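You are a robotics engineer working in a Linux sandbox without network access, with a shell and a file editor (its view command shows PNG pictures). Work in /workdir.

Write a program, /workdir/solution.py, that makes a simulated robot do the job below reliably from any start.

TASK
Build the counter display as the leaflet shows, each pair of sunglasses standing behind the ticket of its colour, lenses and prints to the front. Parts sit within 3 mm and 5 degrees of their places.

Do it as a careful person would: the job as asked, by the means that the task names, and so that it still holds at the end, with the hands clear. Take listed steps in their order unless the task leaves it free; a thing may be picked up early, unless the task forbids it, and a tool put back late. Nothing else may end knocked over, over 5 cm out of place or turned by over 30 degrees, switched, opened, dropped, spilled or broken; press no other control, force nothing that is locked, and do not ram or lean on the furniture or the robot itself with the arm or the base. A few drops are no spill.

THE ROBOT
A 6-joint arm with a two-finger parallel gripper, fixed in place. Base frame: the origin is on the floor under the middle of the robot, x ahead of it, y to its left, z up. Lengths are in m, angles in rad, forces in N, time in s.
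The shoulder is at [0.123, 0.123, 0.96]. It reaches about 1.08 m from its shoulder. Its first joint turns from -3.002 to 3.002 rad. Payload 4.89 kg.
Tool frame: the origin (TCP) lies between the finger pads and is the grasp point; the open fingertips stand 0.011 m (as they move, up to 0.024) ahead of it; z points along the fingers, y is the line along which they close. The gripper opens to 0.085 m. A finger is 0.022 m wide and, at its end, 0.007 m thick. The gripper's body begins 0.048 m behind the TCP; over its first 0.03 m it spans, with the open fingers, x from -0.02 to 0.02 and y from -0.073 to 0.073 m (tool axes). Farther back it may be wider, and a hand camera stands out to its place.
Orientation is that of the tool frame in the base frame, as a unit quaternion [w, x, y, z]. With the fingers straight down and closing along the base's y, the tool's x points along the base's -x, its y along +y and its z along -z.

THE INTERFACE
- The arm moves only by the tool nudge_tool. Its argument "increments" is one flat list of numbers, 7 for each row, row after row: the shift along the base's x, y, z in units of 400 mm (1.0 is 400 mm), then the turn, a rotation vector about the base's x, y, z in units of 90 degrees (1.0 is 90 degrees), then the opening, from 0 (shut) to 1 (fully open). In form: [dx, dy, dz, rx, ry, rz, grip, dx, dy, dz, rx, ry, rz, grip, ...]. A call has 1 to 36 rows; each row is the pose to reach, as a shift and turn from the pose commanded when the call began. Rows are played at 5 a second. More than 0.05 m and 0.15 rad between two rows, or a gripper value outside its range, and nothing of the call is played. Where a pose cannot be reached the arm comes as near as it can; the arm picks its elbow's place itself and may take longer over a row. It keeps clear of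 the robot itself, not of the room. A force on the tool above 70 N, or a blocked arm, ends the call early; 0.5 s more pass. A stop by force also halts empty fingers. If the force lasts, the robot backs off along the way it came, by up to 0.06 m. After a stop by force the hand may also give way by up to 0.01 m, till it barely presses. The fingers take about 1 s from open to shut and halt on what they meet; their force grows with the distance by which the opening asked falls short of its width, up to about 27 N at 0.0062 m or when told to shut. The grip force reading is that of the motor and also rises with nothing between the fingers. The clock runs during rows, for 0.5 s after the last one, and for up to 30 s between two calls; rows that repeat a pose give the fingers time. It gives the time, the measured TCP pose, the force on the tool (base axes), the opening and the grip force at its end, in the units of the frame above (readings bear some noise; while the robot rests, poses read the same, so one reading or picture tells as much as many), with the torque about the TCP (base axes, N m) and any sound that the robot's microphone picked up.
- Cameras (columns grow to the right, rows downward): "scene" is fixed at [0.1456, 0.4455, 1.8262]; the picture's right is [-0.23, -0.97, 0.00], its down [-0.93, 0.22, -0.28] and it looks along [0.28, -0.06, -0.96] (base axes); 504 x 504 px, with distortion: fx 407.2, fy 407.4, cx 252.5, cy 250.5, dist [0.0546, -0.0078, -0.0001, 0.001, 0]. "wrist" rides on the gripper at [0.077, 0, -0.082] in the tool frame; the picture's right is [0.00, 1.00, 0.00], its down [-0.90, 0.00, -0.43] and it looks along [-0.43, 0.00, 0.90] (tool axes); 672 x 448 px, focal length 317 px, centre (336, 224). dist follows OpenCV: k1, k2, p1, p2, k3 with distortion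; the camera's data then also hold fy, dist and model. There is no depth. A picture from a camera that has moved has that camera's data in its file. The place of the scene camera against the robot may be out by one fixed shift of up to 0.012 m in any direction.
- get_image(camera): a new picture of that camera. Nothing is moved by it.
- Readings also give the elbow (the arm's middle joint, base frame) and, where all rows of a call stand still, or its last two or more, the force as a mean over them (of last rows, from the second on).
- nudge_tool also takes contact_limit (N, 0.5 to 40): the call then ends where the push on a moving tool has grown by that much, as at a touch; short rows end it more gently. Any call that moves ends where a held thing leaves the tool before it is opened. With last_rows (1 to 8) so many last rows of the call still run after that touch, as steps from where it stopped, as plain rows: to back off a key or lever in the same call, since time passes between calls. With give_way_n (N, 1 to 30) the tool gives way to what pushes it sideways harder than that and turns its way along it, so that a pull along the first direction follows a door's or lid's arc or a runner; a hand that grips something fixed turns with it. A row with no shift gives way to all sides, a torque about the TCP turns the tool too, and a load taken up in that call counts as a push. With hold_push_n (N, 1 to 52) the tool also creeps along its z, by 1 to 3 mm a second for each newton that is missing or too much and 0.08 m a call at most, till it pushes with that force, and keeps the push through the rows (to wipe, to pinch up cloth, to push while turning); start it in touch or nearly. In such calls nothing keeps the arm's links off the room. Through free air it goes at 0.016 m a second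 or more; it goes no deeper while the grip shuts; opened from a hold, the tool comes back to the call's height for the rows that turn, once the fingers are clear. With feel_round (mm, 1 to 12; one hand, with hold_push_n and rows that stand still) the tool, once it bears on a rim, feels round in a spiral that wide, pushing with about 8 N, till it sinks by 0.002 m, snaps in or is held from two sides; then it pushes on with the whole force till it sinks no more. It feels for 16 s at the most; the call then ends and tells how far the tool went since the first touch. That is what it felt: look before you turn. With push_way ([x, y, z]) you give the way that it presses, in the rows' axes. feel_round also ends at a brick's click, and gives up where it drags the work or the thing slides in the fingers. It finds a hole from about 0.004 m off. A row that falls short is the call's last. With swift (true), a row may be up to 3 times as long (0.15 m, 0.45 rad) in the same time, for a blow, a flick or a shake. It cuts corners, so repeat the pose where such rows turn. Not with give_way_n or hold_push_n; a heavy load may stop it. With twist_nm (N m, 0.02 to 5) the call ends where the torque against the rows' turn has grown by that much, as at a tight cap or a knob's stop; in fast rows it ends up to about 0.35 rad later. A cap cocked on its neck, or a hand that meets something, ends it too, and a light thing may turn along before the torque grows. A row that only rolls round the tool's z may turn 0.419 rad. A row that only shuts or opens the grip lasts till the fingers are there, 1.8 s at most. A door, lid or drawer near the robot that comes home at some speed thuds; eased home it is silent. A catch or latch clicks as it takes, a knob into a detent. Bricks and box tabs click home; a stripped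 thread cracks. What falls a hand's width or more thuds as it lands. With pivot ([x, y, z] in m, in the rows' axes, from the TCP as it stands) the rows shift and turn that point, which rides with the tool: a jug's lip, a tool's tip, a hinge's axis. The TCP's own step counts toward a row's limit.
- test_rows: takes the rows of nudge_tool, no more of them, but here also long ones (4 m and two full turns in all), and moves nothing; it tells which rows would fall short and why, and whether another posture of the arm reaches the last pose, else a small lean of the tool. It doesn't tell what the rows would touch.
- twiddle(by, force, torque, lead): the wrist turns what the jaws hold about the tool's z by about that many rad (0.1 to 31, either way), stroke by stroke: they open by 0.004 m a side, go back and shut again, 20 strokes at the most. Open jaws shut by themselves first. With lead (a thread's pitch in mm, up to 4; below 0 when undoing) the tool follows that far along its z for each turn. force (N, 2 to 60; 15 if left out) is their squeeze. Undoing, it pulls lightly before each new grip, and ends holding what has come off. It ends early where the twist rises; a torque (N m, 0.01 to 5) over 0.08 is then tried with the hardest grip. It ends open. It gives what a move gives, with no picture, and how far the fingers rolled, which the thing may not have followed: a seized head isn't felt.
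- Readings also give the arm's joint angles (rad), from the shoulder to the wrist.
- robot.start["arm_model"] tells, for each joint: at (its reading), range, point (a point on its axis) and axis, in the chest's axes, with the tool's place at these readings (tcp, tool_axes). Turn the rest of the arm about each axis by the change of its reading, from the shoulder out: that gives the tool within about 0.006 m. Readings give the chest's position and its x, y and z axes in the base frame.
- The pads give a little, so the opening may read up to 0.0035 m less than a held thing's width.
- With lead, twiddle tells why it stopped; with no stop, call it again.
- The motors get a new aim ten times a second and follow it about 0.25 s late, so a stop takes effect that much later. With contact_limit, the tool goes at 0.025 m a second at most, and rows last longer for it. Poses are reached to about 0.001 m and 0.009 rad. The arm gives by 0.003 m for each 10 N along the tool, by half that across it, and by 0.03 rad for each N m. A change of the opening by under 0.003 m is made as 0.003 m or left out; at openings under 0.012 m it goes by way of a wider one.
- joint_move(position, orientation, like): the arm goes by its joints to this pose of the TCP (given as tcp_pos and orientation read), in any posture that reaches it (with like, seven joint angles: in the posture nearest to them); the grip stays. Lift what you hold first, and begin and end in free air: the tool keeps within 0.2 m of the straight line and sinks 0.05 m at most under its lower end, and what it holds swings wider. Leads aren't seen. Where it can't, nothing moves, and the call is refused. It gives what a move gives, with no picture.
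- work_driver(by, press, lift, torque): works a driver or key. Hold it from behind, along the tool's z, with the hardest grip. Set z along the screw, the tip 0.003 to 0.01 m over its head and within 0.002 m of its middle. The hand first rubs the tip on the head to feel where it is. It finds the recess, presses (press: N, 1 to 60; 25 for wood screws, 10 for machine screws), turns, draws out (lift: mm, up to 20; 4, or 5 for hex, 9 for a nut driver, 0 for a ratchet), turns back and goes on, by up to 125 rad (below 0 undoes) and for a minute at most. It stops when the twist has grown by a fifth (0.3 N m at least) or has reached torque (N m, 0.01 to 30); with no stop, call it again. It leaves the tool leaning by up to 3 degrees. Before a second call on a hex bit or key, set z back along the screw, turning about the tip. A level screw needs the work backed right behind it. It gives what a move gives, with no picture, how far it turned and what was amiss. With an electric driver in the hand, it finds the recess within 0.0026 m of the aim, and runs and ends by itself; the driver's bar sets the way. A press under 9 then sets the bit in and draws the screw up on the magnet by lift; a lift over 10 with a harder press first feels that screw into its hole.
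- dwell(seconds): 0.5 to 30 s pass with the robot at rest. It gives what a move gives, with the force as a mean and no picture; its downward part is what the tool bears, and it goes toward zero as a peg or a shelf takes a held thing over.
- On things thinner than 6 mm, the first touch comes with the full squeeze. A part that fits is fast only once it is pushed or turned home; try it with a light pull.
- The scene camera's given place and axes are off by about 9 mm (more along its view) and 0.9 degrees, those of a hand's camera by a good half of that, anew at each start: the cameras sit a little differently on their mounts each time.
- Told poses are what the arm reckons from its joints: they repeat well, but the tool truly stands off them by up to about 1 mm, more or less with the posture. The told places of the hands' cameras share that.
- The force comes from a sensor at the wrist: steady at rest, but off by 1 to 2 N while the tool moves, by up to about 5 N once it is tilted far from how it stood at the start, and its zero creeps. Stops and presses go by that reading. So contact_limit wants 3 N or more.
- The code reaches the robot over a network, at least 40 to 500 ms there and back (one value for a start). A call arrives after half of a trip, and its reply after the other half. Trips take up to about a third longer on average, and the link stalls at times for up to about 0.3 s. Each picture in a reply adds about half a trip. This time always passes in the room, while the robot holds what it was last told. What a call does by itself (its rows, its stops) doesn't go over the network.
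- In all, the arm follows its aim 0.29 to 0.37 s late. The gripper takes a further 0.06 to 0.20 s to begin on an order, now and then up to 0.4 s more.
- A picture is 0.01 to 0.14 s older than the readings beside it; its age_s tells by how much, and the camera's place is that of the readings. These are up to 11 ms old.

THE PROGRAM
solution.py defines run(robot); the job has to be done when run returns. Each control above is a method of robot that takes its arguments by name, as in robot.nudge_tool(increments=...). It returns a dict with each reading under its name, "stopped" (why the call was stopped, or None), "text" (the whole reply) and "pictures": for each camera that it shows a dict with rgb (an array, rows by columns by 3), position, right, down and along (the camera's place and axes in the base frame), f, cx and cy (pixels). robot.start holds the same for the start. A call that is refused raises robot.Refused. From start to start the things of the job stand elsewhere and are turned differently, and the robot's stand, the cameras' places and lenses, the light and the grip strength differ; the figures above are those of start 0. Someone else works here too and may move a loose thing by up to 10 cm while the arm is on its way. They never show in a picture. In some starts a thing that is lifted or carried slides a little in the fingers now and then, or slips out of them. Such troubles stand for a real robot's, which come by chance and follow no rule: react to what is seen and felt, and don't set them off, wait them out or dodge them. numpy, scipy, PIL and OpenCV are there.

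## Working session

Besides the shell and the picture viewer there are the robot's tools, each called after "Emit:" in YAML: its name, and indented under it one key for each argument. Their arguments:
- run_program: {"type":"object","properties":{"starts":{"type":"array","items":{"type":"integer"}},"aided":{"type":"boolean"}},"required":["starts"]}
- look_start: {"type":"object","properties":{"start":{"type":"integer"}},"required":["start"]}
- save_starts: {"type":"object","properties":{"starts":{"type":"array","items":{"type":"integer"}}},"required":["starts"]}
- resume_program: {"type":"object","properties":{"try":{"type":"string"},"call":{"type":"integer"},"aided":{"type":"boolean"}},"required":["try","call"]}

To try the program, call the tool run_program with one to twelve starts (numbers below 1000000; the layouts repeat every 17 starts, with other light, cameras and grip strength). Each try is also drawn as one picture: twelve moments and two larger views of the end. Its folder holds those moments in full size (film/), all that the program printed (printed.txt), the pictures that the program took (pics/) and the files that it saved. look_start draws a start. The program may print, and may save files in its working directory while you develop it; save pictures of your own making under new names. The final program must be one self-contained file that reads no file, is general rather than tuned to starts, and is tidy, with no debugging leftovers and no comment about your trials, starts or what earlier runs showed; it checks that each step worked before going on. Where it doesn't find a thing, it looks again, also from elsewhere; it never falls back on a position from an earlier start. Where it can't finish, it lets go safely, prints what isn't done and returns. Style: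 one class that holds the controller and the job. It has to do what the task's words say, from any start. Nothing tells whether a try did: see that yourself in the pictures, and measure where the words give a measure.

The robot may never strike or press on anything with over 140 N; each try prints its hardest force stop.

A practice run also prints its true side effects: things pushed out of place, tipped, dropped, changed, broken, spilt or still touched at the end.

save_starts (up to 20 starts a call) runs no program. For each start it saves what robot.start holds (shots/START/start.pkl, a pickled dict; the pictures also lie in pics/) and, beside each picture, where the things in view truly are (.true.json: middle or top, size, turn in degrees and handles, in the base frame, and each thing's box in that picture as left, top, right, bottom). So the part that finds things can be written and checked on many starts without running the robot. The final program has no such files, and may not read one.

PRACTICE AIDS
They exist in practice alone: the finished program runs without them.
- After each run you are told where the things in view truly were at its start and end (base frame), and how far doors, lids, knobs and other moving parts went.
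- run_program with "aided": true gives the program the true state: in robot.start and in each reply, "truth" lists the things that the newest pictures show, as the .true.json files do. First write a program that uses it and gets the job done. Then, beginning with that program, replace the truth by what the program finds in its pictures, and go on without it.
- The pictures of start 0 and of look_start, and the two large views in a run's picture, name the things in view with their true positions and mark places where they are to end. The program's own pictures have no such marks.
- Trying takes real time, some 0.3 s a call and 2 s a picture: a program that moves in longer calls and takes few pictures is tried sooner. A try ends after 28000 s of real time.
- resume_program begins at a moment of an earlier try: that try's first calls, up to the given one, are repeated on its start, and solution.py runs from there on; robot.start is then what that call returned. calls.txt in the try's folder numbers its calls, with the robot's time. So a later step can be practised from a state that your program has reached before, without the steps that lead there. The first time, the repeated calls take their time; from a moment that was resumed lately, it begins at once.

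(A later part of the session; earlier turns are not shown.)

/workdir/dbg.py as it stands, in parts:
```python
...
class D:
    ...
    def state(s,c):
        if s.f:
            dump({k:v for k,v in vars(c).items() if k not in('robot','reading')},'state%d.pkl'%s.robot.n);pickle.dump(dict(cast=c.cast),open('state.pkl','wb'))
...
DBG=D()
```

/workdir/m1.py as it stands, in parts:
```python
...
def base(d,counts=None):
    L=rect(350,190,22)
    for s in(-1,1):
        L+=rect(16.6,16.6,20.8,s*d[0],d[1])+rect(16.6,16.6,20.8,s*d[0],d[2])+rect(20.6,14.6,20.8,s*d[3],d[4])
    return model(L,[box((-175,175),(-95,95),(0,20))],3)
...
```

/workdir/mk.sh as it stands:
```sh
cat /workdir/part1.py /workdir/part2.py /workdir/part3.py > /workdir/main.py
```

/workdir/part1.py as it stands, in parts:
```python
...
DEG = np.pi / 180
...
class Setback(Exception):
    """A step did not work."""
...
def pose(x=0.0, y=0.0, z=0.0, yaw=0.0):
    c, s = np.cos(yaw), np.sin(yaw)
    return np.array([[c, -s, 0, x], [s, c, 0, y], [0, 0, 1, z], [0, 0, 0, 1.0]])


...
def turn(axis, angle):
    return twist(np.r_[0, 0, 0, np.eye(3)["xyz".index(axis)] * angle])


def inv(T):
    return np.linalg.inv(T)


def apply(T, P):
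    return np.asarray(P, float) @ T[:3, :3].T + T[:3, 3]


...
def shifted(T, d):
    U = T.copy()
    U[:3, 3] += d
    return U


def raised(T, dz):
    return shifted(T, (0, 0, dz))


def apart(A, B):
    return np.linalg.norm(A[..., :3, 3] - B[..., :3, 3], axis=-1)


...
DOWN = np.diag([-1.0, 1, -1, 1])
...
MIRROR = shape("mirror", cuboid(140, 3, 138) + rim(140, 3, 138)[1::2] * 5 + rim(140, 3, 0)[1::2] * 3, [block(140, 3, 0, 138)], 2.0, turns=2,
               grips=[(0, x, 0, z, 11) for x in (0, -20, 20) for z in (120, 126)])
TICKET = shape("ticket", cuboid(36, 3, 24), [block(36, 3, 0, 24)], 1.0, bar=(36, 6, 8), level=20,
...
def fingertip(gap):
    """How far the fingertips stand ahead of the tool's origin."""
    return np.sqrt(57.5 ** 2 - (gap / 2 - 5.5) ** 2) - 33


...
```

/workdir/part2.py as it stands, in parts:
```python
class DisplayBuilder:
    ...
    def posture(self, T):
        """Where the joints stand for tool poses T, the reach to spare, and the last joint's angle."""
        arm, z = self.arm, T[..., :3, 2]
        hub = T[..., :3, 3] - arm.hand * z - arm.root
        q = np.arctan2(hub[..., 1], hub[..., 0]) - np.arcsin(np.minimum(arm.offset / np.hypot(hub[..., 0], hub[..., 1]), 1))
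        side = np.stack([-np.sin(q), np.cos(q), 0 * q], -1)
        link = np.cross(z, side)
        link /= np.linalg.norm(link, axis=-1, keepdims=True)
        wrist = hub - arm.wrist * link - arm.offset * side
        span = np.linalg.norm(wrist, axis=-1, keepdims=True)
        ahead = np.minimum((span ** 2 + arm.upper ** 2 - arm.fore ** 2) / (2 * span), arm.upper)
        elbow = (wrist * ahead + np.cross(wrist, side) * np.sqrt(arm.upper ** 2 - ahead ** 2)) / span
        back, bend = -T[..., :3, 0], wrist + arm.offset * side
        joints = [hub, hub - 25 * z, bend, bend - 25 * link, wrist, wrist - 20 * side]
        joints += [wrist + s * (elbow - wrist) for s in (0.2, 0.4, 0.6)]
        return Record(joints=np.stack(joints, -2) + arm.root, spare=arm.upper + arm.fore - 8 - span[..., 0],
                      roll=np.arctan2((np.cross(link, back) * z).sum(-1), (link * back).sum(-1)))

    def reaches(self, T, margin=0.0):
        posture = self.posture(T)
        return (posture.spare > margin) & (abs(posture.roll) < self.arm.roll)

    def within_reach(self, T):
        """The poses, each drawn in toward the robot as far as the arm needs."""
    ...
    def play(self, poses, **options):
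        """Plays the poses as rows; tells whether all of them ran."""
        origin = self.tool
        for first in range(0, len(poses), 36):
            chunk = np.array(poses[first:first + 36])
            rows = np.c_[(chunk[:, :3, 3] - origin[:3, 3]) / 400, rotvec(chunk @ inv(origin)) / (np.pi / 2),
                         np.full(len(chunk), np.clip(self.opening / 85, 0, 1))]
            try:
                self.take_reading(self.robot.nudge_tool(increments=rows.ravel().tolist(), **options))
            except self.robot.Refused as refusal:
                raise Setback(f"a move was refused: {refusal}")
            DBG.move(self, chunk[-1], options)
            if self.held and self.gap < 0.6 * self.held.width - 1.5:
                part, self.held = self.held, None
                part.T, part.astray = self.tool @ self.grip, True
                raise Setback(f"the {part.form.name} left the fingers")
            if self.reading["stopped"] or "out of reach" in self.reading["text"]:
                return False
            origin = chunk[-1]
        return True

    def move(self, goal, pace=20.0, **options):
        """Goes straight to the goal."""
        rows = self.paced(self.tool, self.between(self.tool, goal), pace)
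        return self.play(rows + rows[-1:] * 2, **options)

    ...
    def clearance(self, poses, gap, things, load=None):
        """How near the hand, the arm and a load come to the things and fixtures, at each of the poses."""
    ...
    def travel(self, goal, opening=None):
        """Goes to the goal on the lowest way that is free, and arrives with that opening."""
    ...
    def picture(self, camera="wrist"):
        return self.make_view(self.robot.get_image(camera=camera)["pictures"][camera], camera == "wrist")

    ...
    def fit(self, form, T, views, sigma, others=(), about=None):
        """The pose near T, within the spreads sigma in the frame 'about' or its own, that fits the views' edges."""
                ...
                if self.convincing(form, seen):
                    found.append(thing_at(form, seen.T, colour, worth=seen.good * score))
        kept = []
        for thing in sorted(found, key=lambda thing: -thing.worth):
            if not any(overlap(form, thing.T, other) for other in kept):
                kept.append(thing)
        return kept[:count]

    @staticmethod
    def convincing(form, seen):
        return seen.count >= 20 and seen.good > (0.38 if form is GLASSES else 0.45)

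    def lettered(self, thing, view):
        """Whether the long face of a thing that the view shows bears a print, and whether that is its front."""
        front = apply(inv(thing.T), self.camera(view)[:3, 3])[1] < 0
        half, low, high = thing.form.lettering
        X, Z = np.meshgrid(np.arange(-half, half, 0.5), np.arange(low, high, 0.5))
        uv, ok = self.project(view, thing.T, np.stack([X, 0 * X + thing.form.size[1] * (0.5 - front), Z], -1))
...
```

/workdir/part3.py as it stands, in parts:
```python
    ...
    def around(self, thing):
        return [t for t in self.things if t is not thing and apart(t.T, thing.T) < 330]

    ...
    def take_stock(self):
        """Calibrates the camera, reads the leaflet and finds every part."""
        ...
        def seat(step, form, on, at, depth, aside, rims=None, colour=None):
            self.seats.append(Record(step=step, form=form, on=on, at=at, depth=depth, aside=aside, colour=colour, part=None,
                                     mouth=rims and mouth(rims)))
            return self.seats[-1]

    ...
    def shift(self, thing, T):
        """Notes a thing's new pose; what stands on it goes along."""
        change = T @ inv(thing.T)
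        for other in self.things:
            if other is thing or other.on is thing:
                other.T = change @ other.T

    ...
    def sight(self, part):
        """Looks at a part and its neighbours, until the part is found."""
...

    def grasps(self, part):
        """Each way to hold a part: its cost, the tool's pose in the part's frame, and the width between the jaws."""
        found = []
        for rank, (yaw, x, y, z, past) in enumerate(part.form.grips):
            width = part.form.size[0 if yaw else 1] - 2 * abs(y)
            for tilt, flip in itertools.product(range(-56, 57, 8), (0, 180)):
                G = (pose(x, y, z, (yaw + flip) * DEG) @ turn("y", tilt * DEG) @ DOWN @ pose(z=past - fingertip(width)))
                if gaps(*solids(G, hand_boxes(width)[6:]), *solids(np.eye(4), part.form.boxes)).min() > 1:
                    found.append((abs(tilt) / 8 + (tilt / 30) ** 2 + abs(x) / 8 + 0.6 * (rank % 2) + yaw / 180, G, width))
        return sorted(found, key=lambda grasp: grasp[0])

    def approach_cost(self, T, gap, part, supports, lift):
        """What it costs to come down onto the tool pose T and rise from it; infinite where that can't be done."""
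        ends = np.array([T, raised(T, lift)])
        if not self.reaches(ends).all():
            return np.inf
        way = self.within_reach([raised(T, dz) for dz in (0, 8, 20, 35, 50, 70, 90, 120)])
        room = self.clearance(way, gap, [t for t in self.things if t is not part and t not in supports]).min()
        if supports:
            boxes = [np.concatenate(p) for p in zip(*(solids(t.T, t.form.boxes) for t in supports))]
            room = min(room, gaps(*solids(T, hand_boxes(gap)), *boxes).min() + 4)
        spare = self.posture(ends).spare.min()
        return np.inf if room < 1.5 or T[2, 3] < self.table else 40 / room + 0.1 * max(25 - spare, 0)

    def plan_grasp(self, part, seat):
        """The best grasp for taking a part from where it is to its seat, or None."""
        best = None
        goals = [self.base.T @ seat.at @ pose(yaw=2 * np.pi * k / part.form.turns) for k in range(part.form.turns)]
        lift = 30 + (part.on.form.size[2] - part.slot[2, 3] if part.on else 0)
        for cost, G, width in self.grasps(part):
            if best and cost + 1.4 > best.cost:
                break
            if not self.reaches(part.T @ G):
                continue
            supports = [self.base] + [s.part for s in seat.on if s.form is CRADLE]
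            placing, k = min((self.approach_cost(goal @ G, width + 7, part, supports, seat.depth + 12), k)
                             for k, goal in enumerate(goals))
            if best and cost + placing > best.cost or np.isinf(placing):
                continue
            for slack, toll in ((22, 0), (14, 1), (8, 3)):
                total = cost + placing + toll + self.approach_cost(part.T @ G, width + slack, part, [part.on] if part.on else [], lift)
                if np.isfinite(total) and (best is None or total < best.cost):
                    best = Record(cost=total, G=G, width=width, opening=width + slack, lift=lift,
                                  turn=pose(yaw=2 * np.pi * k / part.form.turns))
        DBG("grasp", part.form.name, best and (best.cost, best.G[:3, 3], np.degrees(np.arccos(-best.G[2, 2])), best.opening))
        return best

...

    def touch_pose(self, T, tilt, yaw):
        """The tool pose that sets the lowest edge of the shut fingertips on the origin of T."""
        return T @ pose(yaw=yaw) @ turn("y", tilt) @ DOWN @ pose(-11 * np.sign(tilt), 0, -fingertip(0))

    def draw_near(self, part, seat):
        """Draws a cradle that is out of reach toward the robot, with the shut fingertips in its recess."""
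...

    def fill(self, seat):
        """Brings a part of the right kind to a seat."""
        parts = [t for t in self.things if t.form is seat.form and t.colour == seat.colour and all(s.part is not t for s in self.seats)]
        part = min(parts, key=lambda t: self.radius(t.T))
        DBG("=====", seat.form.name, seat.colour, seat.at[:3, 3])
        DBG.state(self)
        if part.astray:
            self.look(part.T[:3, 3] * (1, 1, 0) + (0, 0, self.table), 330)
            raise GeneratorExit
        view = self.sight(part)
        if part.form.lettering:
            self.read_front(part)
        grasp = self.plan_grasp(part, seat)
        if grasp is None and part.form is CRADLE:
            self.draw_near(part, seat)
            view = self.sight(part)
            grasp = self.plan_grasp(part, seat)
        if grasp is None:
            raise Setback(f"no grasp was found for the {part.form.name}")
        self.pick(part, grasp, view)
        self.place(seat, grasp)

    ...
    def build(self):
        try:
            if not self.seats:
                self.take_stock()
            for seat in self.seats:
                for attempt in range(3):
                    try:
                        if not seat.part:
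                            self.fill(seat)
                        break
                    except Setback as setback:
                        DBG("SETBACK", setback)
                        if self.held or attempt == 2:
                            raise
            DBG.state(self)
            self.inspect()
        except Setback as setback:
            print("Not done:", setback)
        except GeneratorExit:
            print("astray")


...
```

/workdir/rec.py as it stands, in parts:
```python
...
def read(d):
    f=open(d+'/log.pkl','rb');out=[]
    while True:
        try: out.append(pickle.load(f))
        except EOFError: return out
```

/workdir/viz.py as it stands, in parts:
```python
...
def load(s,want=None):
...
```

View /workdir/v/a.png

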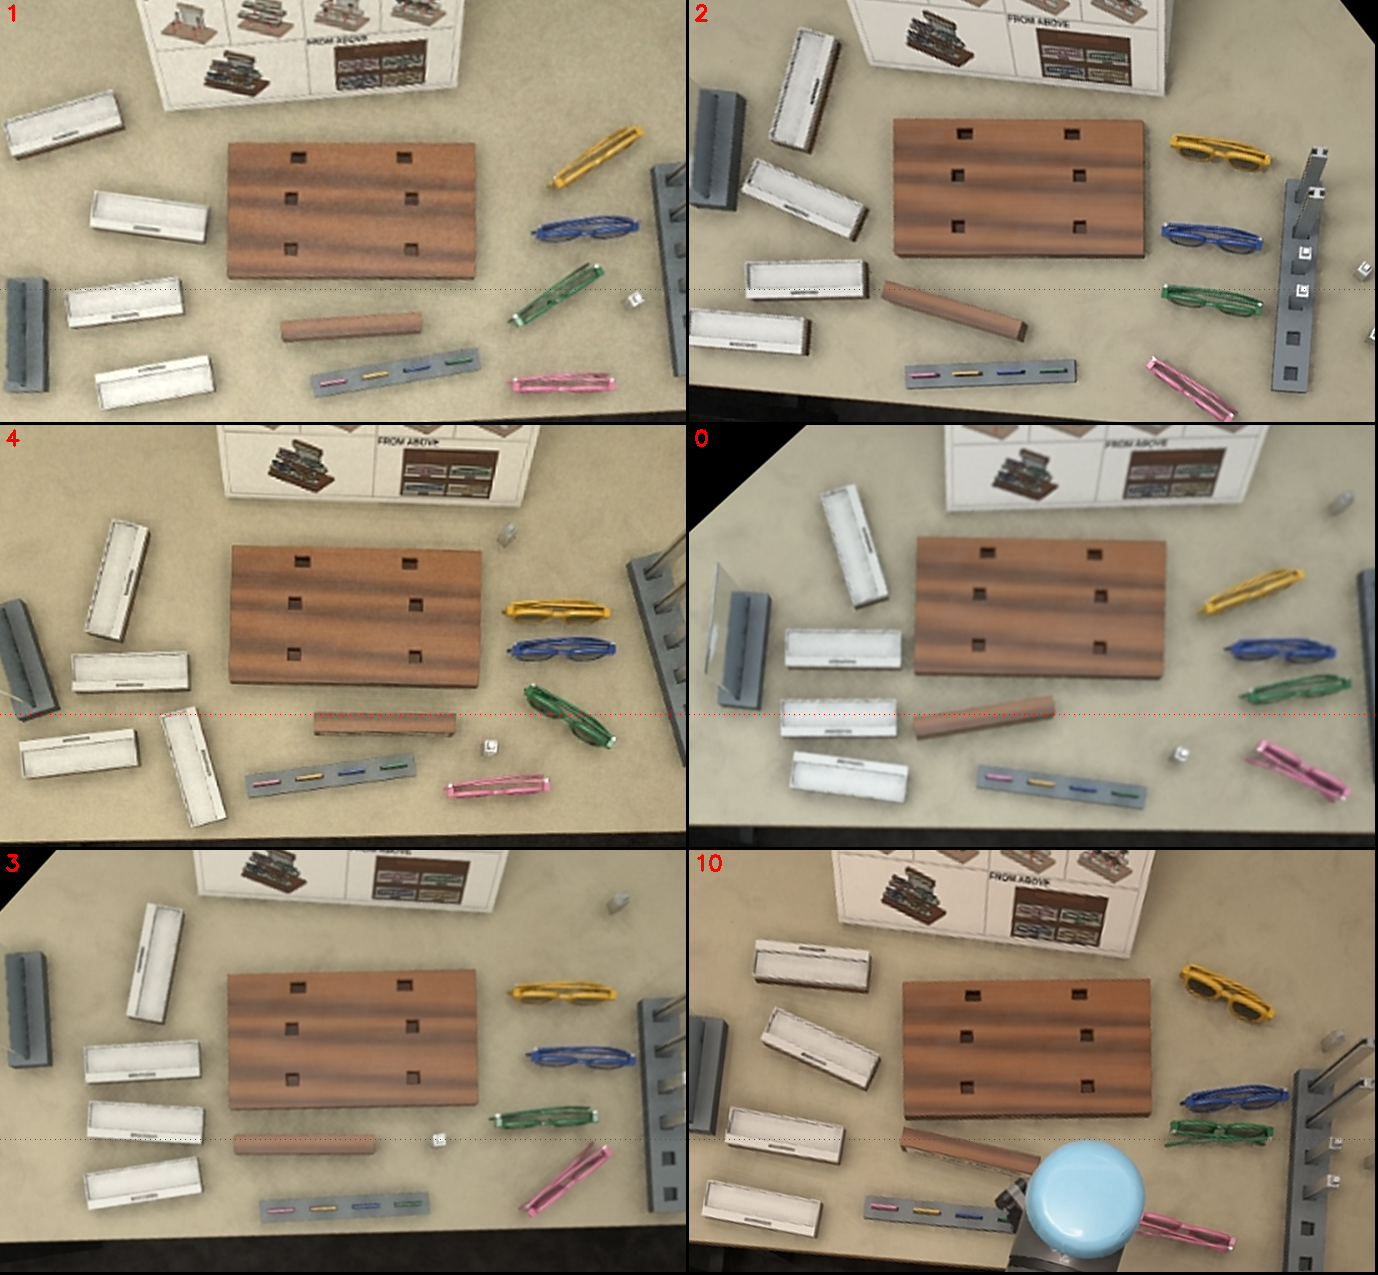

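```bash
cd /workdir; python3 - <<'E'
s=open('part1.py').read()
s=s.replace("for x in (0, -20, 20) for z in (120, 126)","for x in (0, -20, 20) for z in (118, 74)")
open('part1.py','w').write(s)
s=open('part2.py').read()
s=s.replace("arm.upper + arm.fore - 8 -","arm.upper + arm.fore - 5 -")
open('part2.py','w').write(s)
s=open('part3.py').read()
s=s.replace("part.form.boxes)).min() > 1:","part.form.boxes)).min() > 0.5:").replace("supports, seat.depth + 12), k)","supports, seat.depth + 8), k)")
a=s.index("    def touch_pose(self");b=s.index("    def fill(self")
s=s[:a]+'''    def draw_near(self, thing, distance):
        """Draws the base or a cradle toward the robot, with the fingertips behind the base or in the cradle's recess."""
        side = np.sign(thing.T[:2, 1] @ (self.arm.root[:2] - thing.T[:2, 3]))
        start, others = thing.T, [t for t in self.things if t is not thing]
        wall, top, depth = (-95 * side, 22, 12) if thing is self.base else (6 + 16.5 * side, 22, 4.5)
        for tilt, flip in itertools.product((10, 20, 30, 40, 50), (1, -1)):
            hook = pose(0, wall - side * (depth * np.tan(tilt * DEG) + 4), top - depth, flip * side * 90 * DEG)
            T = start @ hook @ turn("y", flip * tilt * DEG) @ DOWN @ pose(-11 * flip, 0, -fingertip(60))
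            way = np.array([raised(T, 35), raised(T, 15)] + [shifted(T, start[:3, 1] * side * d) for d in np.linspace(0, distance + 4, 8)])
            self.grip = inv(T) @ start
            if self.reaches(way, 3).all() and self.clearance(way, 60, others, None if thing is self.base else thing).min() > 3:
                break
        else:
            raise Setback(f"the {thing.form.name} cannot be drawn within reach")
        DBG("draw", distance, tilt, flip)
        self.travel(way[0], 60.0)
        seen = self.fit(thing.form, start, [self.picture()], (2, 2, 0.3, 0, 0, 0.02), self.around(thing))
        if not self.convincing(thing.form, seen):
            raise Setback(f"the {thing.form.name} is no longer where it was")
        way = seen.T @ inv(start) @ way
        self.move(way[2], 3.0, contact_limit=5)
        self.move(way[-1], 4.0, contact_limit=25)
        DBG("drawn", self.force, (inv(way[-1]) @ self.tool)[:3, 3])
        self.shift(thing, seen.T @ pose(0, side * distance))
        self.move(shifted(self.tool, start[:3, 1] * side * -3), 3.0)
        self.move(self.within_reach(raised(self.tool, 45)), 8.0)

    def bring_base_within_reach(self):
        """Draws the base nearer, by less than 5 cm, where the arm cannot lift a part over its seat."""
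        origin = self.base.T
        for _ in range(3):
            spare = min(self.posture(np.array([raised(self.base.T @ seat.at @ G, seat.depth + 8) for cost, G, _ in
                                               self.grasps(seat.form) if cost < 4])).spare.max() for seat in self.seats[:4])
            distance = min(7 - 1.1 * spare, 46 - apart(origin, self.base.T))
            DBG("spare", spare)
            if spare > 2 or distance < 3:
                return
            self.draw_near(self.base, distance)
            self.sight(self.base)

    def bring_cradle_within_reach(self, part, seat):
        side = np.sign(part.T[:2, 1] @ (self.arm.root[:2] - part.T[:2, 3]))
        start = part.T
        for distance in range(15, 200, 15):
            part.T = start @ pose(0, side * distance)
            if self.plan_grasp(part, seat):
                break
        part.T = start
        self.draw_near(part, distance + 8)

'''+s[b:]
s=s.replace("            self.draw_near(part, seat)\n","            self.bring_cradle_within_reach(part, seat)\n")
s=s.replace("                self.take_stock()\n","                self.take_stock()\n                DBG.state(self)\n            if not self.seats[0].part:\n                self.bring_base_within_reach()\n")
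a=s.index("    def grasps(self");b=s.index("    def approach_cost(self")
s=s[:a]+s[a:b].replace("def grasps(self, part):","def grasps(form):").replace("part.form","form").replace("    def grasps","    @staticmethod\n    def grasps")+s[b:]
s=s.replace("in self.grasps(part):","in self.grasps(part.form):")
open('part3.py','w').write(s)
E
sh mk.sh; python3 - <<'E'
from viz import *
c,V,F,L=load('runs/007_start23',{4})
# check the hook's sense
for side in (1,-1):
  for flip in (1,-1):
    T=pose(0,0,0,flip*side*90*DEG)@turn('y',flip*20*DEG)@DOWN@pose(-11*flip,0,-fingertip(60))
    print(side,flip,T[:3,2].round(2),apply(T,[(x,0,fingertip(60)) for x in(-11,11)]).round(1).tolist())
E
```

```text
1 1 [-0.   -0.34 -0.94] [[0.0, 20.7, -7.5], [0.0, 0.0, 0.0]]
1 -1 [ 0.   -0.34 -0.94] [[0.0, 0.0, 0.0], [-0.0, 20.7, -7.5]]
-1 1 [-0.    0.34 -0.94] [[0.0, -20.7, -7.5], [0.0, 0.0, 0.0]]
-1 -1 [ 0.    0.34 -0.94] [[0.0, 0.0, 0.0], [-0.0, -20.7, -7.5]]
```

```bash
cd /workdir && ls && cat mk.sh && wc -l part1.py part2.py part3.py && cat part1.py
```

```text
K1.npy
__pycache__
base1.npy
core.py
dbg.py
dev.py
explore.py
eye1.npy
g1.py
g2.py
g3.py
g4.py
g5.py
g6.py
g_S.pkl
g_items.pkl
g_p.npy
g_p2.npy
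he1.npy
k1.py
m1.py
m2.py
m3.py
m4.py
m5.py
m6.py
m7.py
main.py
main_v1.py
mk.sh
mont.py
off.py
p1.py
p1_v2.py
p2.py
p2_v2.py
p3_v2.py
part1.py
part2.py
part3.py
pics
poses1.pkl
rec.py
runs
shots
show.py
solution.py
start0
t1.py
t2.py
t3.py
t4.py
t5.py
truth.py
v
viz.py
wrapper.py
cat /workdir/part1.py /workdir/part2.py /workdir/part3.py > /workdir/main.py
  359 part1.py
  423 part2.py
  532 part3.py
 1314 total
"""Builds the sunglasses counter display that the leaflet shows.

All lengths are in mm and all poses are 4 x 4 matrices in the robot's base frame.
A part's own frame has x to the right, y to the back and z up from its underside.

The hand camera is calibrated on the display's base. Each part is found by its colour and then
fitted by its edges. A grasp is chosen that is free and within reach both where the part lies and
where it goes. Over its seat, part and seat are measured in one picture; the part is then lowered
by feel, let go and looked at again.
"""
import itertools
from types import SimpleNamespace

import cv2
import numpy as np
from scipy.optimize import least_squares, minimize
from scipy.spatial.transform import Rotation
from dbg import DBG

DEG = np.pi / 180


class Record(SimpleNamespace):
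    """Named fields, compared by identity."""
    __eq__, __ne__, __hash__ = object.__eq__, object.__ne__, object.__hash__


class Setback(Exception):
    """A step did not work."""


# ---------------------------------------------------------------- poses

def pose(x=0.0, y=0.0, z=0.0, yaw=0.0):
    c, s = np.cos(yaw), np.sin(yaw)
    return np.array([[c, -s, 0, x], [s, c, 0, y], [0, 0, 1, z], [0, 0, 0, 1.0]])


def twist(v):
    """The pose of a shift v[:3] and a rotation vector v[3:]; also for rows of them."""
    v = np.asarray(v, float)
    T = np.zeros(v.shape[:-1] + (4, 4))
    T[..., :3, :3] = Rotation.from_rotvec(v[..., 3:6]).as_matrix()
    T[..., :3, 3] = v[..., :3]
    T[..., 3, 3] = 1
    return T


def turn(axis, angle):
    return twist(np.r_[0, 0, 0, np.eye(3)["xyz".index(axis)] * angle])


def inv(T):
    return np.linalg.inv(T)


def apply(T, P):
    return np.asarray(P, float) @ T[:3, :3].T + T[:3, 3]


def yaw_of(T):
    return np.arctan2(T[1, 0], T[0, 0])


def rotvec(T):
    return Rotation.from_matrix(T[..., :3, :3]).as_rotvec()


def shifted(T, d):
    U = T.copy()
    U[:3, 3] += d
    return U


def raised(T, dz):
    return shifted(T, (0, 0, dz))


def apart(A, B):
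    return np.linalg.norm(A[..., :3, 3] - B[..., :3, 3], axis=-1)


def angle(A, B):
    return np.linalg.norm(rotvec(A @ inv(B)), axis=-1)


DOWN = np.diag([-1.0, 1, -1, 1])
MOUNT = pose(77, 0, -81.7, 90 * DEG) @ turn("x", -25.5 * DEG)
TABLE_GUESS = 740.0


# ---------------------------------------------------------------- shapes

def block(w, d, z0, z1, x=0.0, y=0.0):
    return [[x - w / 2, y - d / 2, z0], [x + w / 2, y + d / 2, z1]]


def rim(w, d, z, x=0.0, y=0.0):
    c = [(x + a * w / 2, y + b * d / 2, z) for a, b in ((-1, -1), (1, -1), (1, 1), (-1, 1))]
    return [(c[i], c[(i + 1) % 4]) for i in range(4)]


def corners(w, d, z0, z1):
    return [((a * w / 2, b * d / 2, z0), (a * w / 2, b * d / 2, z1)) for a in (-1, 1) for b in (-1, 1)]


def cuboid(w, d, h):
    return rim(w, d, 0) + rim(w, d, h) + corners(w, d, 0, h)


def shape(name, lines, boxes, step, **more):
    """Points, directions and radii along a thing's edges and round bars, the boxes that it fills, and how it is handled.

    tone, bar, level: its material, and its outline (length, width, free margin) from above at that height.
    turns: in how many ways it fits its seat. sided: its outline tells front from back.
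    lettering: half width, bottom and top of the print on its front.
    grips: (yaw of the jaws, x, y, z of the pads' middle, how far the fingertips pass that point).
    """
    points, directions = [], []
    for line in lines:
        a, b = (np.r_[end, 0.0][:4] for end in line)
        length = np.linalg.norm((b - a)[:3])
        n = max(1, round(length / step))
        inset = 0 if a[3] else min(1.2 / length, 0.2)
        points.append(a + (b - a) * (inset + (1 - 2 * inset) * (np.arange(n)[:, None] + 0.5) / n))
        directions.append(np.tile((b - a)[:3] / length, (n, 1)))
    points, boxes = np.vstack(points), np.array(boxes, float)
    return Record(**dict(dict(tone=None, turns=1, sided=False, lettering=None, screens=boxes), **more), name=name, boxes=boxes,
                  P=points[:, :3], R=points[:, 3], D=np.vstack(directions), size=boxes[:, 1].max(0) - boxes[:, 0].min(0))


def outline(form, eye):
    """Points and directions along a shape's edges; those of its round bars depend on the eye's place."""
    if not form.R.any():
        return form.P, form.D
    rays = form.P - eye
    across = np.cross(form.D, rays)
    across *= (form.R / np.linalg.norm(across, axis=1))[:, None]
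    P = np.vstack([rays + across, rays - across])
    passing = (rays ** 2).sum(1) - (P @ rays.T) ** 2 / (P ** 2).sum(1)[:, None]
    free = (passing > np.maximum(form.R - 0.4, 0) ** 2 - 1e-3).all(1)
    return P[free] + eye, np.vstack([form.D, form.D])[free]


def mouth(*rims):
    """The rims of holes, as a shape that hides nothing."""
    return shape("mouth", [line for lines in rims for line in lines], [block(1, 1, -2, -1)], 0.8)


def post(name, height):
    lines = cuboid(16, 16, height) + rim(10, 10, height + 8.6) + corners(10, 10, height, height + 8.6)
    return shape(name, lines, [block(16, 16, 0, height), block(10, 10, height, height + 8.6)], 1.5,
                 tone="metal", bar=(15, 15, 8), level=height + 4, turns=4,
                 grips=[(yaw, 0, 0, height - down, 9) for yaw in (0, 90) for down in (11, 6)])


def upright():
    half = [(-10, -7), (10, -7), (10, -3.5), (4, -2), (4, 2), (10, 3.5)]
    outline = [(s * x, s * y, 166) for s in (1, -1) for x, y in half]
    lines = list(zip(outline, outline[1:] + outline[:1])) * 2 + rim(20, 14, 0) * 2 + corners(20, 14, 0, 166)
    boxes = [block(20, 3.4, 0, 166, 0, s * 5.3) for s in (-1, 1)] + [block(8, 14, 0, 166)]
    return shape("upright", lines, boxes, 2.0, tone="metal", bar=(20, 14, 8), level=166, turns=2,
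                 grips=[(yaw, 0, 0, 146, 12) for yaw in (0, 90)])


def sunglasses():
    lens = [(7.8, 34, 3.2), (13.2, 42, 3.1), (23.5, 44.4, 3.1), (46.3, 44.6, 3.1), (57, 42, 3), (60.4, 32.6, 3.1), (59.4, 20, 2.9),
            (55.6, 8.5, 2.3), (47, 3, 2.1), (35, 2, 2), (24.5, 3, 2.1), (15.6, 10, 2.4), (11, 20, 2.4), (7.8, 34, 3.2)]
    brow = [(12, 37.2, 3.3), (22, 40.5, 3.3), (35, 41.2, 3.3), (48, 40.3, 3.3), (57, 37.3, 3.3)]
    bridge = [(0, 33, 2.1), (8, 31.3, 2.1)]
    temples = [[(-64, 1.8, 33.5), (25, 10.1, 33.5), (43.6, 10.7, 26.5), (57.7, 11.2, 16), (69.7, 11.3, 5.5)],
               [(64, 1.8, 33.5), (-25, 3, 33.5), (-45, 2.6, 27.5), (-57.3, 2.4, 16), (-69.8, 2, 5.5)]]
    chains = [[(s * x, -10.2, z, r) for x, z, r in chain] for s in (-1, 1) for chain in (lens, brow, bridge)]
    chains += [[(*point, 1.8) for point in temple] for temple in temples]
    ends = [(w, d, h, s * x, y, z) for s in (-1, 1)
            for w, d, h, x, y, z in ((7.8, 11.7, 10, 66.2, -7, 29.9), (5, 4.5, 5, 66.5, 1.1, 33.5))]
    lines = [line for chain in chains for line in zip(chain, chain[1:])]
    lines += [np.add(line, end[3:]) for end in ends for line in cuboid(*end[:3])]
    screens = [block(w, d, z, z + h, x, y) for w, d, h, x, y, z in ends] + [block(38, 1, 9, 38, s * 35, -10.2) for s in (-1, 1)]
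    return shape("sunglasses", lines, [block(144, 26, 0, 40), block(126, 6, 0, 47, 0, -10)], 2.0, screens=np.array(screens),
                 sided=True, bar=(140, 20, 12), level=32,
                 grips=[(0, x, 0.04 * x - 1.25, 35, past) for x in (0, -12, 12, -24, 24) for past in (9, 6)])


HOLES = [(x, y, w, d) for s in (-1, 1)
         for x, y, w, d in ((85 * s, -56, 16.6, 16.6), (85 * s, 16, 16.6, 16.6), (75 * s, 74, 20.6, 14.6))]
BASE = shape("base", rim(350, 190, 22) + [e for x, y, w, d in HOLES for e in rim(w, d, 20.8, x, y) * 2],
             [block(350, 190, 0, 20.6)], 3.0, sided=True, tone="wood", bar=(350, 190, 25), level=22)
SLOT = rim(36.6, 3.6, 21.2, 0, -19.5)
CRADLE = shape("cradle", cuboid(162, 51, 22) + rim(162, 51, 12) + rim(156, 33, 20.6, 0, 6) + SLOT * 3,
               [block(162, 51, 0, 20.6)], 2.0, sided=True, tone="white", bar=(162, 51, 8), level=21,
               grips=[(0, x, 0, z, 8) for x in (0, -12, 12, -25, 25, -40, 40) for z in (12, 16)])
HEADER = shape("header", cuboid(196, 26, 36), [block(196, 26, 0, 36)], 2.0, tone="wood", bar=(196, 28, 12), level=30,
               lettering=(75, 12, 24), grips=[(0, 0, 0, z, 11) for z in (20, 26)])
MIRROR = shape("mirror", cuboid(140, 3, 138) + rim(140, 3, 138)[1::2] * 5 + rim(140, 3, 0)[1::2] * 3, [block(140, 3, 0, 138)], 2.0, turns=2,
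               grips=[(0, x, 0, z, 11) for x in (0, -20, 20) for z in (118, 74)])
TICKET = shape("ticket", cuboid(36, 3, 24), [block(36, 3, 0, 24)], 1.0, bar=(36, 6, 8), level=20,
               lettering=(14, 9.5, 15.5), grips=[(0, 0, 0, 19, past) for past in (7, 4)])
TALL_POST, SHORT_POST, UPRIGHT, GLASSES = post("tall post", 86), post("short post", 36), upright(), sunglasses()
POST_RACK = shape("post rack", cuboid(300, 50, 20), [block(300, 50, 0, 20)], 3.0, tone="slate", bar=(300, 50, 15), level=18)
TICKET_RACK = shape("ticket rack", cuboid(240, 32, 12), [block(240, 32, 0, 12)], 3.0, tone="slate", bar=(240, 32, 12), level=11)
STAND = shape("mirror stand", cuboid(160, 56, 24) + rim(144, 7, 24), [block(160, 56, 0, 24)], 3.0,
              tone="slate", bar=(160, 54, 12), level=20)
SHEET = pose(z=45) @ turn("x", 60 * DEG)
PLAN = shape("plan", apply(SHEET, rim(126, 68.4, 0)), [block(126, 1, -2, -1)], 2.0, tone="wood", bar=(126, 70, 12), level=45)
PLAN_SCALE = 126 / 350
LEAFLET = np.array([block(440, 316, -60, 0, -98, 102)])

# The ranges of tints(), less those of the table, that each material takes.
TONES = {"white": ((-0.16, 0.07), (0.08, 0.36), (-0.22, 9)), "metal": ((-0.2, 0.03), (0.09, 0.36), (-0.5, 9)),
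         "slate": ((-0.3, -0.06), (0.13, 0.42), (-1.1, -0.08)), "wood": ((0.13, 0.8), (-0.45, 0.15), (-1.7, 0.1)),
         "pink": ((0.25, 9), (0.2, 9), (-9, 9)), "yellow": ((0, 0.9), (-9, -0.5), (-9, 9)),
         "blue": ((-9, -0.1), (0.5, 9), (-9, 9)), "green": ((-9, -0.3), (-0.9, 0.15), (-9, 9))}
COLOURS = ("pink", "yellow", "blue", "green")

# Where a part is tried, beside its measured seat; the seat is measured anew before each round.
AIMS = [[(0, 0)], [(0, 0), (1.2, 0), (-1.2, 0), (0, 1.2), (0, -1.2)], [(0, 0), (2.4, 0), (-2.4, 0), (0, 2.4), (0, -2.4)],
        [(1.5, 1.5), (-1.5, -1.5), (1.5, -1.5), (-1.5, 1.5), (3.6, 0), (-3.6, 0)]]


def fingertip(gap):
    """How far the fingertips stand ahead of the tool's origin."""
    return np.sqrt(57.5 ** 2 - (gap / 2 - 5.5) ** 2) - 33


def hand_boxes(gap):
    """The boxes that the hand fills: six for the fingers, eight for their links, then palm and camera."""
    h, t = gap / 2, fingertip(gap)
    swing = 0.58 - np.arcsin((h - 5.5) / 57.5)
    joint, knuckle = np.array([h + 25.5, t - 51]), np.array([30.6, -83.5]) + 31.7 * np.array([np.cos(swing), np.sin(swing)])
    parts = [(h, h + 7.5, 11, t - 38, t), (h + 3, h + 14, 8, t - 38, t - 12), (h + 1, h + 24, 14, t - 50, t - 33)]
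    for s in (0, 1 / 3, 2 / 3, 1):
        y, z = joint + s * (knuckle - joint)
        parts.append((min(h + 1, h + 1 + s * (5 - h)), y + 6.5, 20, z - 9, z + 7))
    return np.array([block(2 * w, b - a, z0, z1, 0, s * (a + b) / 2) for a, b, w, z0, z1 in parts for s in (-1, 1)]
                    + [block(80, 80, -200, -76), block(60, 64, -125, -70, 70)])


def hidden(eye, P, boxes, margin):
    """Which of the points lie behind a box, seen from the eye."""
    d = P - eye
    d = np.where(abs(d) < 1e-9, 1e-9, d)[:, None]
    a, b = (boxes[:, 0] - margin - eye) / d, (boxes[:, 1] + margin - eye) / d
    near, far = np.minimum(a, b).max(2), np.maximum(a, b).min(2)
    return ((near < far) & (near < 1) & (far > 0)).any(1)


def solids(T, boxes):
    """The middle poses and half sizes of boxes given in the frames T."""
    frames = np.tile(np.eye(4), (len(boxes), 1, 1))
    frames[:, :3, 3] = boxes.mean(1)
    return T[..., None, :, :] @ frames, (boxes[:, 1] - boxes[:, 0]) / 2


def gaps(A, a, B, b):
    """The least distance, or a little less, from each of the boxes (A, a) to any of the boxes (B, b)."""
    A, a = A[..., None, :3, :].astype(np.float32), a[..., None, :].astype(np.float32)
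    B, b = B[:, :3].astype(np.float32), b.astype(np.float32)
    R = abs(A[..., :3].swapaxes(-1, -2) @ B[..., :3])
    d = (B[..., 3] - A[..., 3])[..., None]
    own = abs((d * A[..., :3]).sum(-2)) - a - (R * b[:, None]).sum(-1)
    other = abs((d * B[..., :3]).sum(-2)) - b - (R * a[..., None]).sum(-2)
    return np.maximum(own, other).max(-1).min(-1)


def thing_at(form, T, colour=None, on=None, **more):
    """A thing of the job; 'on' is the rack or base that carries it, and 'astray' tells that it has to be searched for."""
    return Record(form=form, T=T, colour=colour, on=on, astray=False, **more)


def overlap(form, T, other):
    return gaps(*solids(T, form.boxes), *solids(other.T, other.form.boxes)).min() < -5


# ---------------------------------------------------------------- pictures

def sample(image, uv):
    flat = uv.reshape(-1, 2).astype(np.float32)
    n = len(flat)
    flat = np.vstack([flat, np.zeros((1024 - n % 1024, 2), np.float32)]).reshape(-1, 1024, 2)
    out = cv2.remap(image, flat, None, cv2.INTER_LINEAR, borderMode=cv2.BORDER_REPLICATE)
    return out.reshape(-1, *image.shape[2:])[:n].reshape(*uv.shape[:-1], *image.shape[2:])


def pixels(view, C):
    """Pixel places of points given in the camera's frame."""
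    xy = C[..., :2] / np.maximum(C[..., 2:], 1e-3)
    if view.dist is not None:
        r2 = np.minimum((xy ** 2).sum(-1, keepdims=True), 2.0)
        xy = xy * (1 + view.dist[0] * r2 + view.dist[1] * r2 ** 2)
    return xy * view.f + view.centre


def in_picture(view, uv, border=4):
    h, w = view.rgb.shape[:2]
    return (uv[..., 0] > border) & (uv[..., 0] < w - 1 - border) & (uv[..., 1] > border) & (uv[..., 1] < h - 1 - border)


def tints(rgb):
    """Log ratios of red and of blue to green, and log brightness."""
    log = np.log(rgb + 6)
    return np.stack([log[..., 0] - log[..., 1], log[..., 2] - log[..., 1], log[..., 1]], -1)


def ramp(x, lo, hi):
    return np.clip((x - lo) / (hi - lo), 0, 1)


def edge_offsets(view, uv, normal, reach):
    """How far along its normal the nearest strong edge lies from each point, and its strength."""
    s = np.arange(-reach - 1, reach + 1.01, 0.5)
    line = uv[:, None] + s[:, None] * normal[:, None]
    along = (normal[:, ::-1] * (1, -1))[:, None]
    profile = sum(sample(view.smooth, line + k * along) for k in (-1.2, 0, 1.2)) / 3
    g = np.linalg.norm(profile[:, 2:] - profile[:, :-2], axis=2) / (profile[:, 1:-1].mean((1, 2))[:, None] + 30)
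    s, a, b, c = s[2:-2], g[:, :-2], g[:, 1:-1], g[:, 2:]
    peaks = (b >= a) & (b > c)
    k = np.argmax(peaks * np.sqrt(b) * np.exp(-0.5 * (s / (0.7 * reach)) ** 2), axis=1)
    a, b, c, peak = (m[np.arange(len(k)), k] for m in (a, b, c, peaks))
    return s[k] + 0.25 * (a - c) / np.minimum(a - 2 * b + c, -1e-9) * peak, b * peak


def slopes(view, blur):
    """The picture's structure tensor at that blur, relative to its brightness."""
    if blur not in view.slopes:
        image = cv2.GaussianBlur(view.rgb, (0, 0), blur)
        gain = (max(blur, 1.0) / (image.mean(2, keepdims=True) + 30)).astype(np.float32)
        gx, gy = (cv2.Sobel(image, -1, dx, 1 - dx, ksize=1) * gain / 2 for dx in (1, 0))
        view.slopes[blur] = np.stack([(gx * gx).sum(2), (gx * gy).sum(2), (gy * gy).sum(2)], -1)
    return view.slopes[blur]


def find_bars(evidence, cell, length, width, ring, count):
    """The places (column, row, yaw, score) where a bar of that size best fits a map."""
    half = int(np.hypot(length / 2 + ring, width / 2 + ring) / cell) + 2
    X, Y = np.meshgrid(*[np.arange(-half, half + 1) * cell] * 2)
    best, best_yaw = np.full(evidence.shape, -9, np.float32), np.zeros(evidence.shape)
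    step = min(15 * DEG, 0.6 * width / length, 4 * cell / length)
    for yaw in np.arange(0, np.pi / (2 if length == width else 1), step):
        out = np.maximum(abs(X * np.cos(yaw) + Y * np.sin(yaw)) - length / 2,
                         abs(Y * np.cos(yaw) - X * np.sin(yaw)) - width / 2)
        inside = np.clip(0.5 - out / cell, 0, 1)
        around = np.clip(0.5 - (out - ring) / cell, 0, 1) - inside
        kernel = (inside / inside.sum() - around / around.sum()).astype(np.float32)
        score = cv2.filter2D(evidence, -1, kernel, borderType=cv2.BORDER_CONSTANT)
        best_yaw[score > best] = yaw
        best = np.maximum(best, score)
    found = []
    rows, columns = np.indices(best.shape)
    for _ in range(count):
        row, column = np.unravel_index(np.argmax(best), best.shape)
        yaw = best_yaw[row, column]
        found.append((column, row, yaw, best[row, column]))
        dx, dy = (columns - column) * cell, (rows - row) * cell
        best[(abs(dx * np.cos(yaw) + dy * np.sin(yaw)) < 0.6 * length + 8)
             & (abs(dy * np.cos(yaw) - dx * np.sin(yaw)) < 0.6 * width + 8)] = -9
    return found
```

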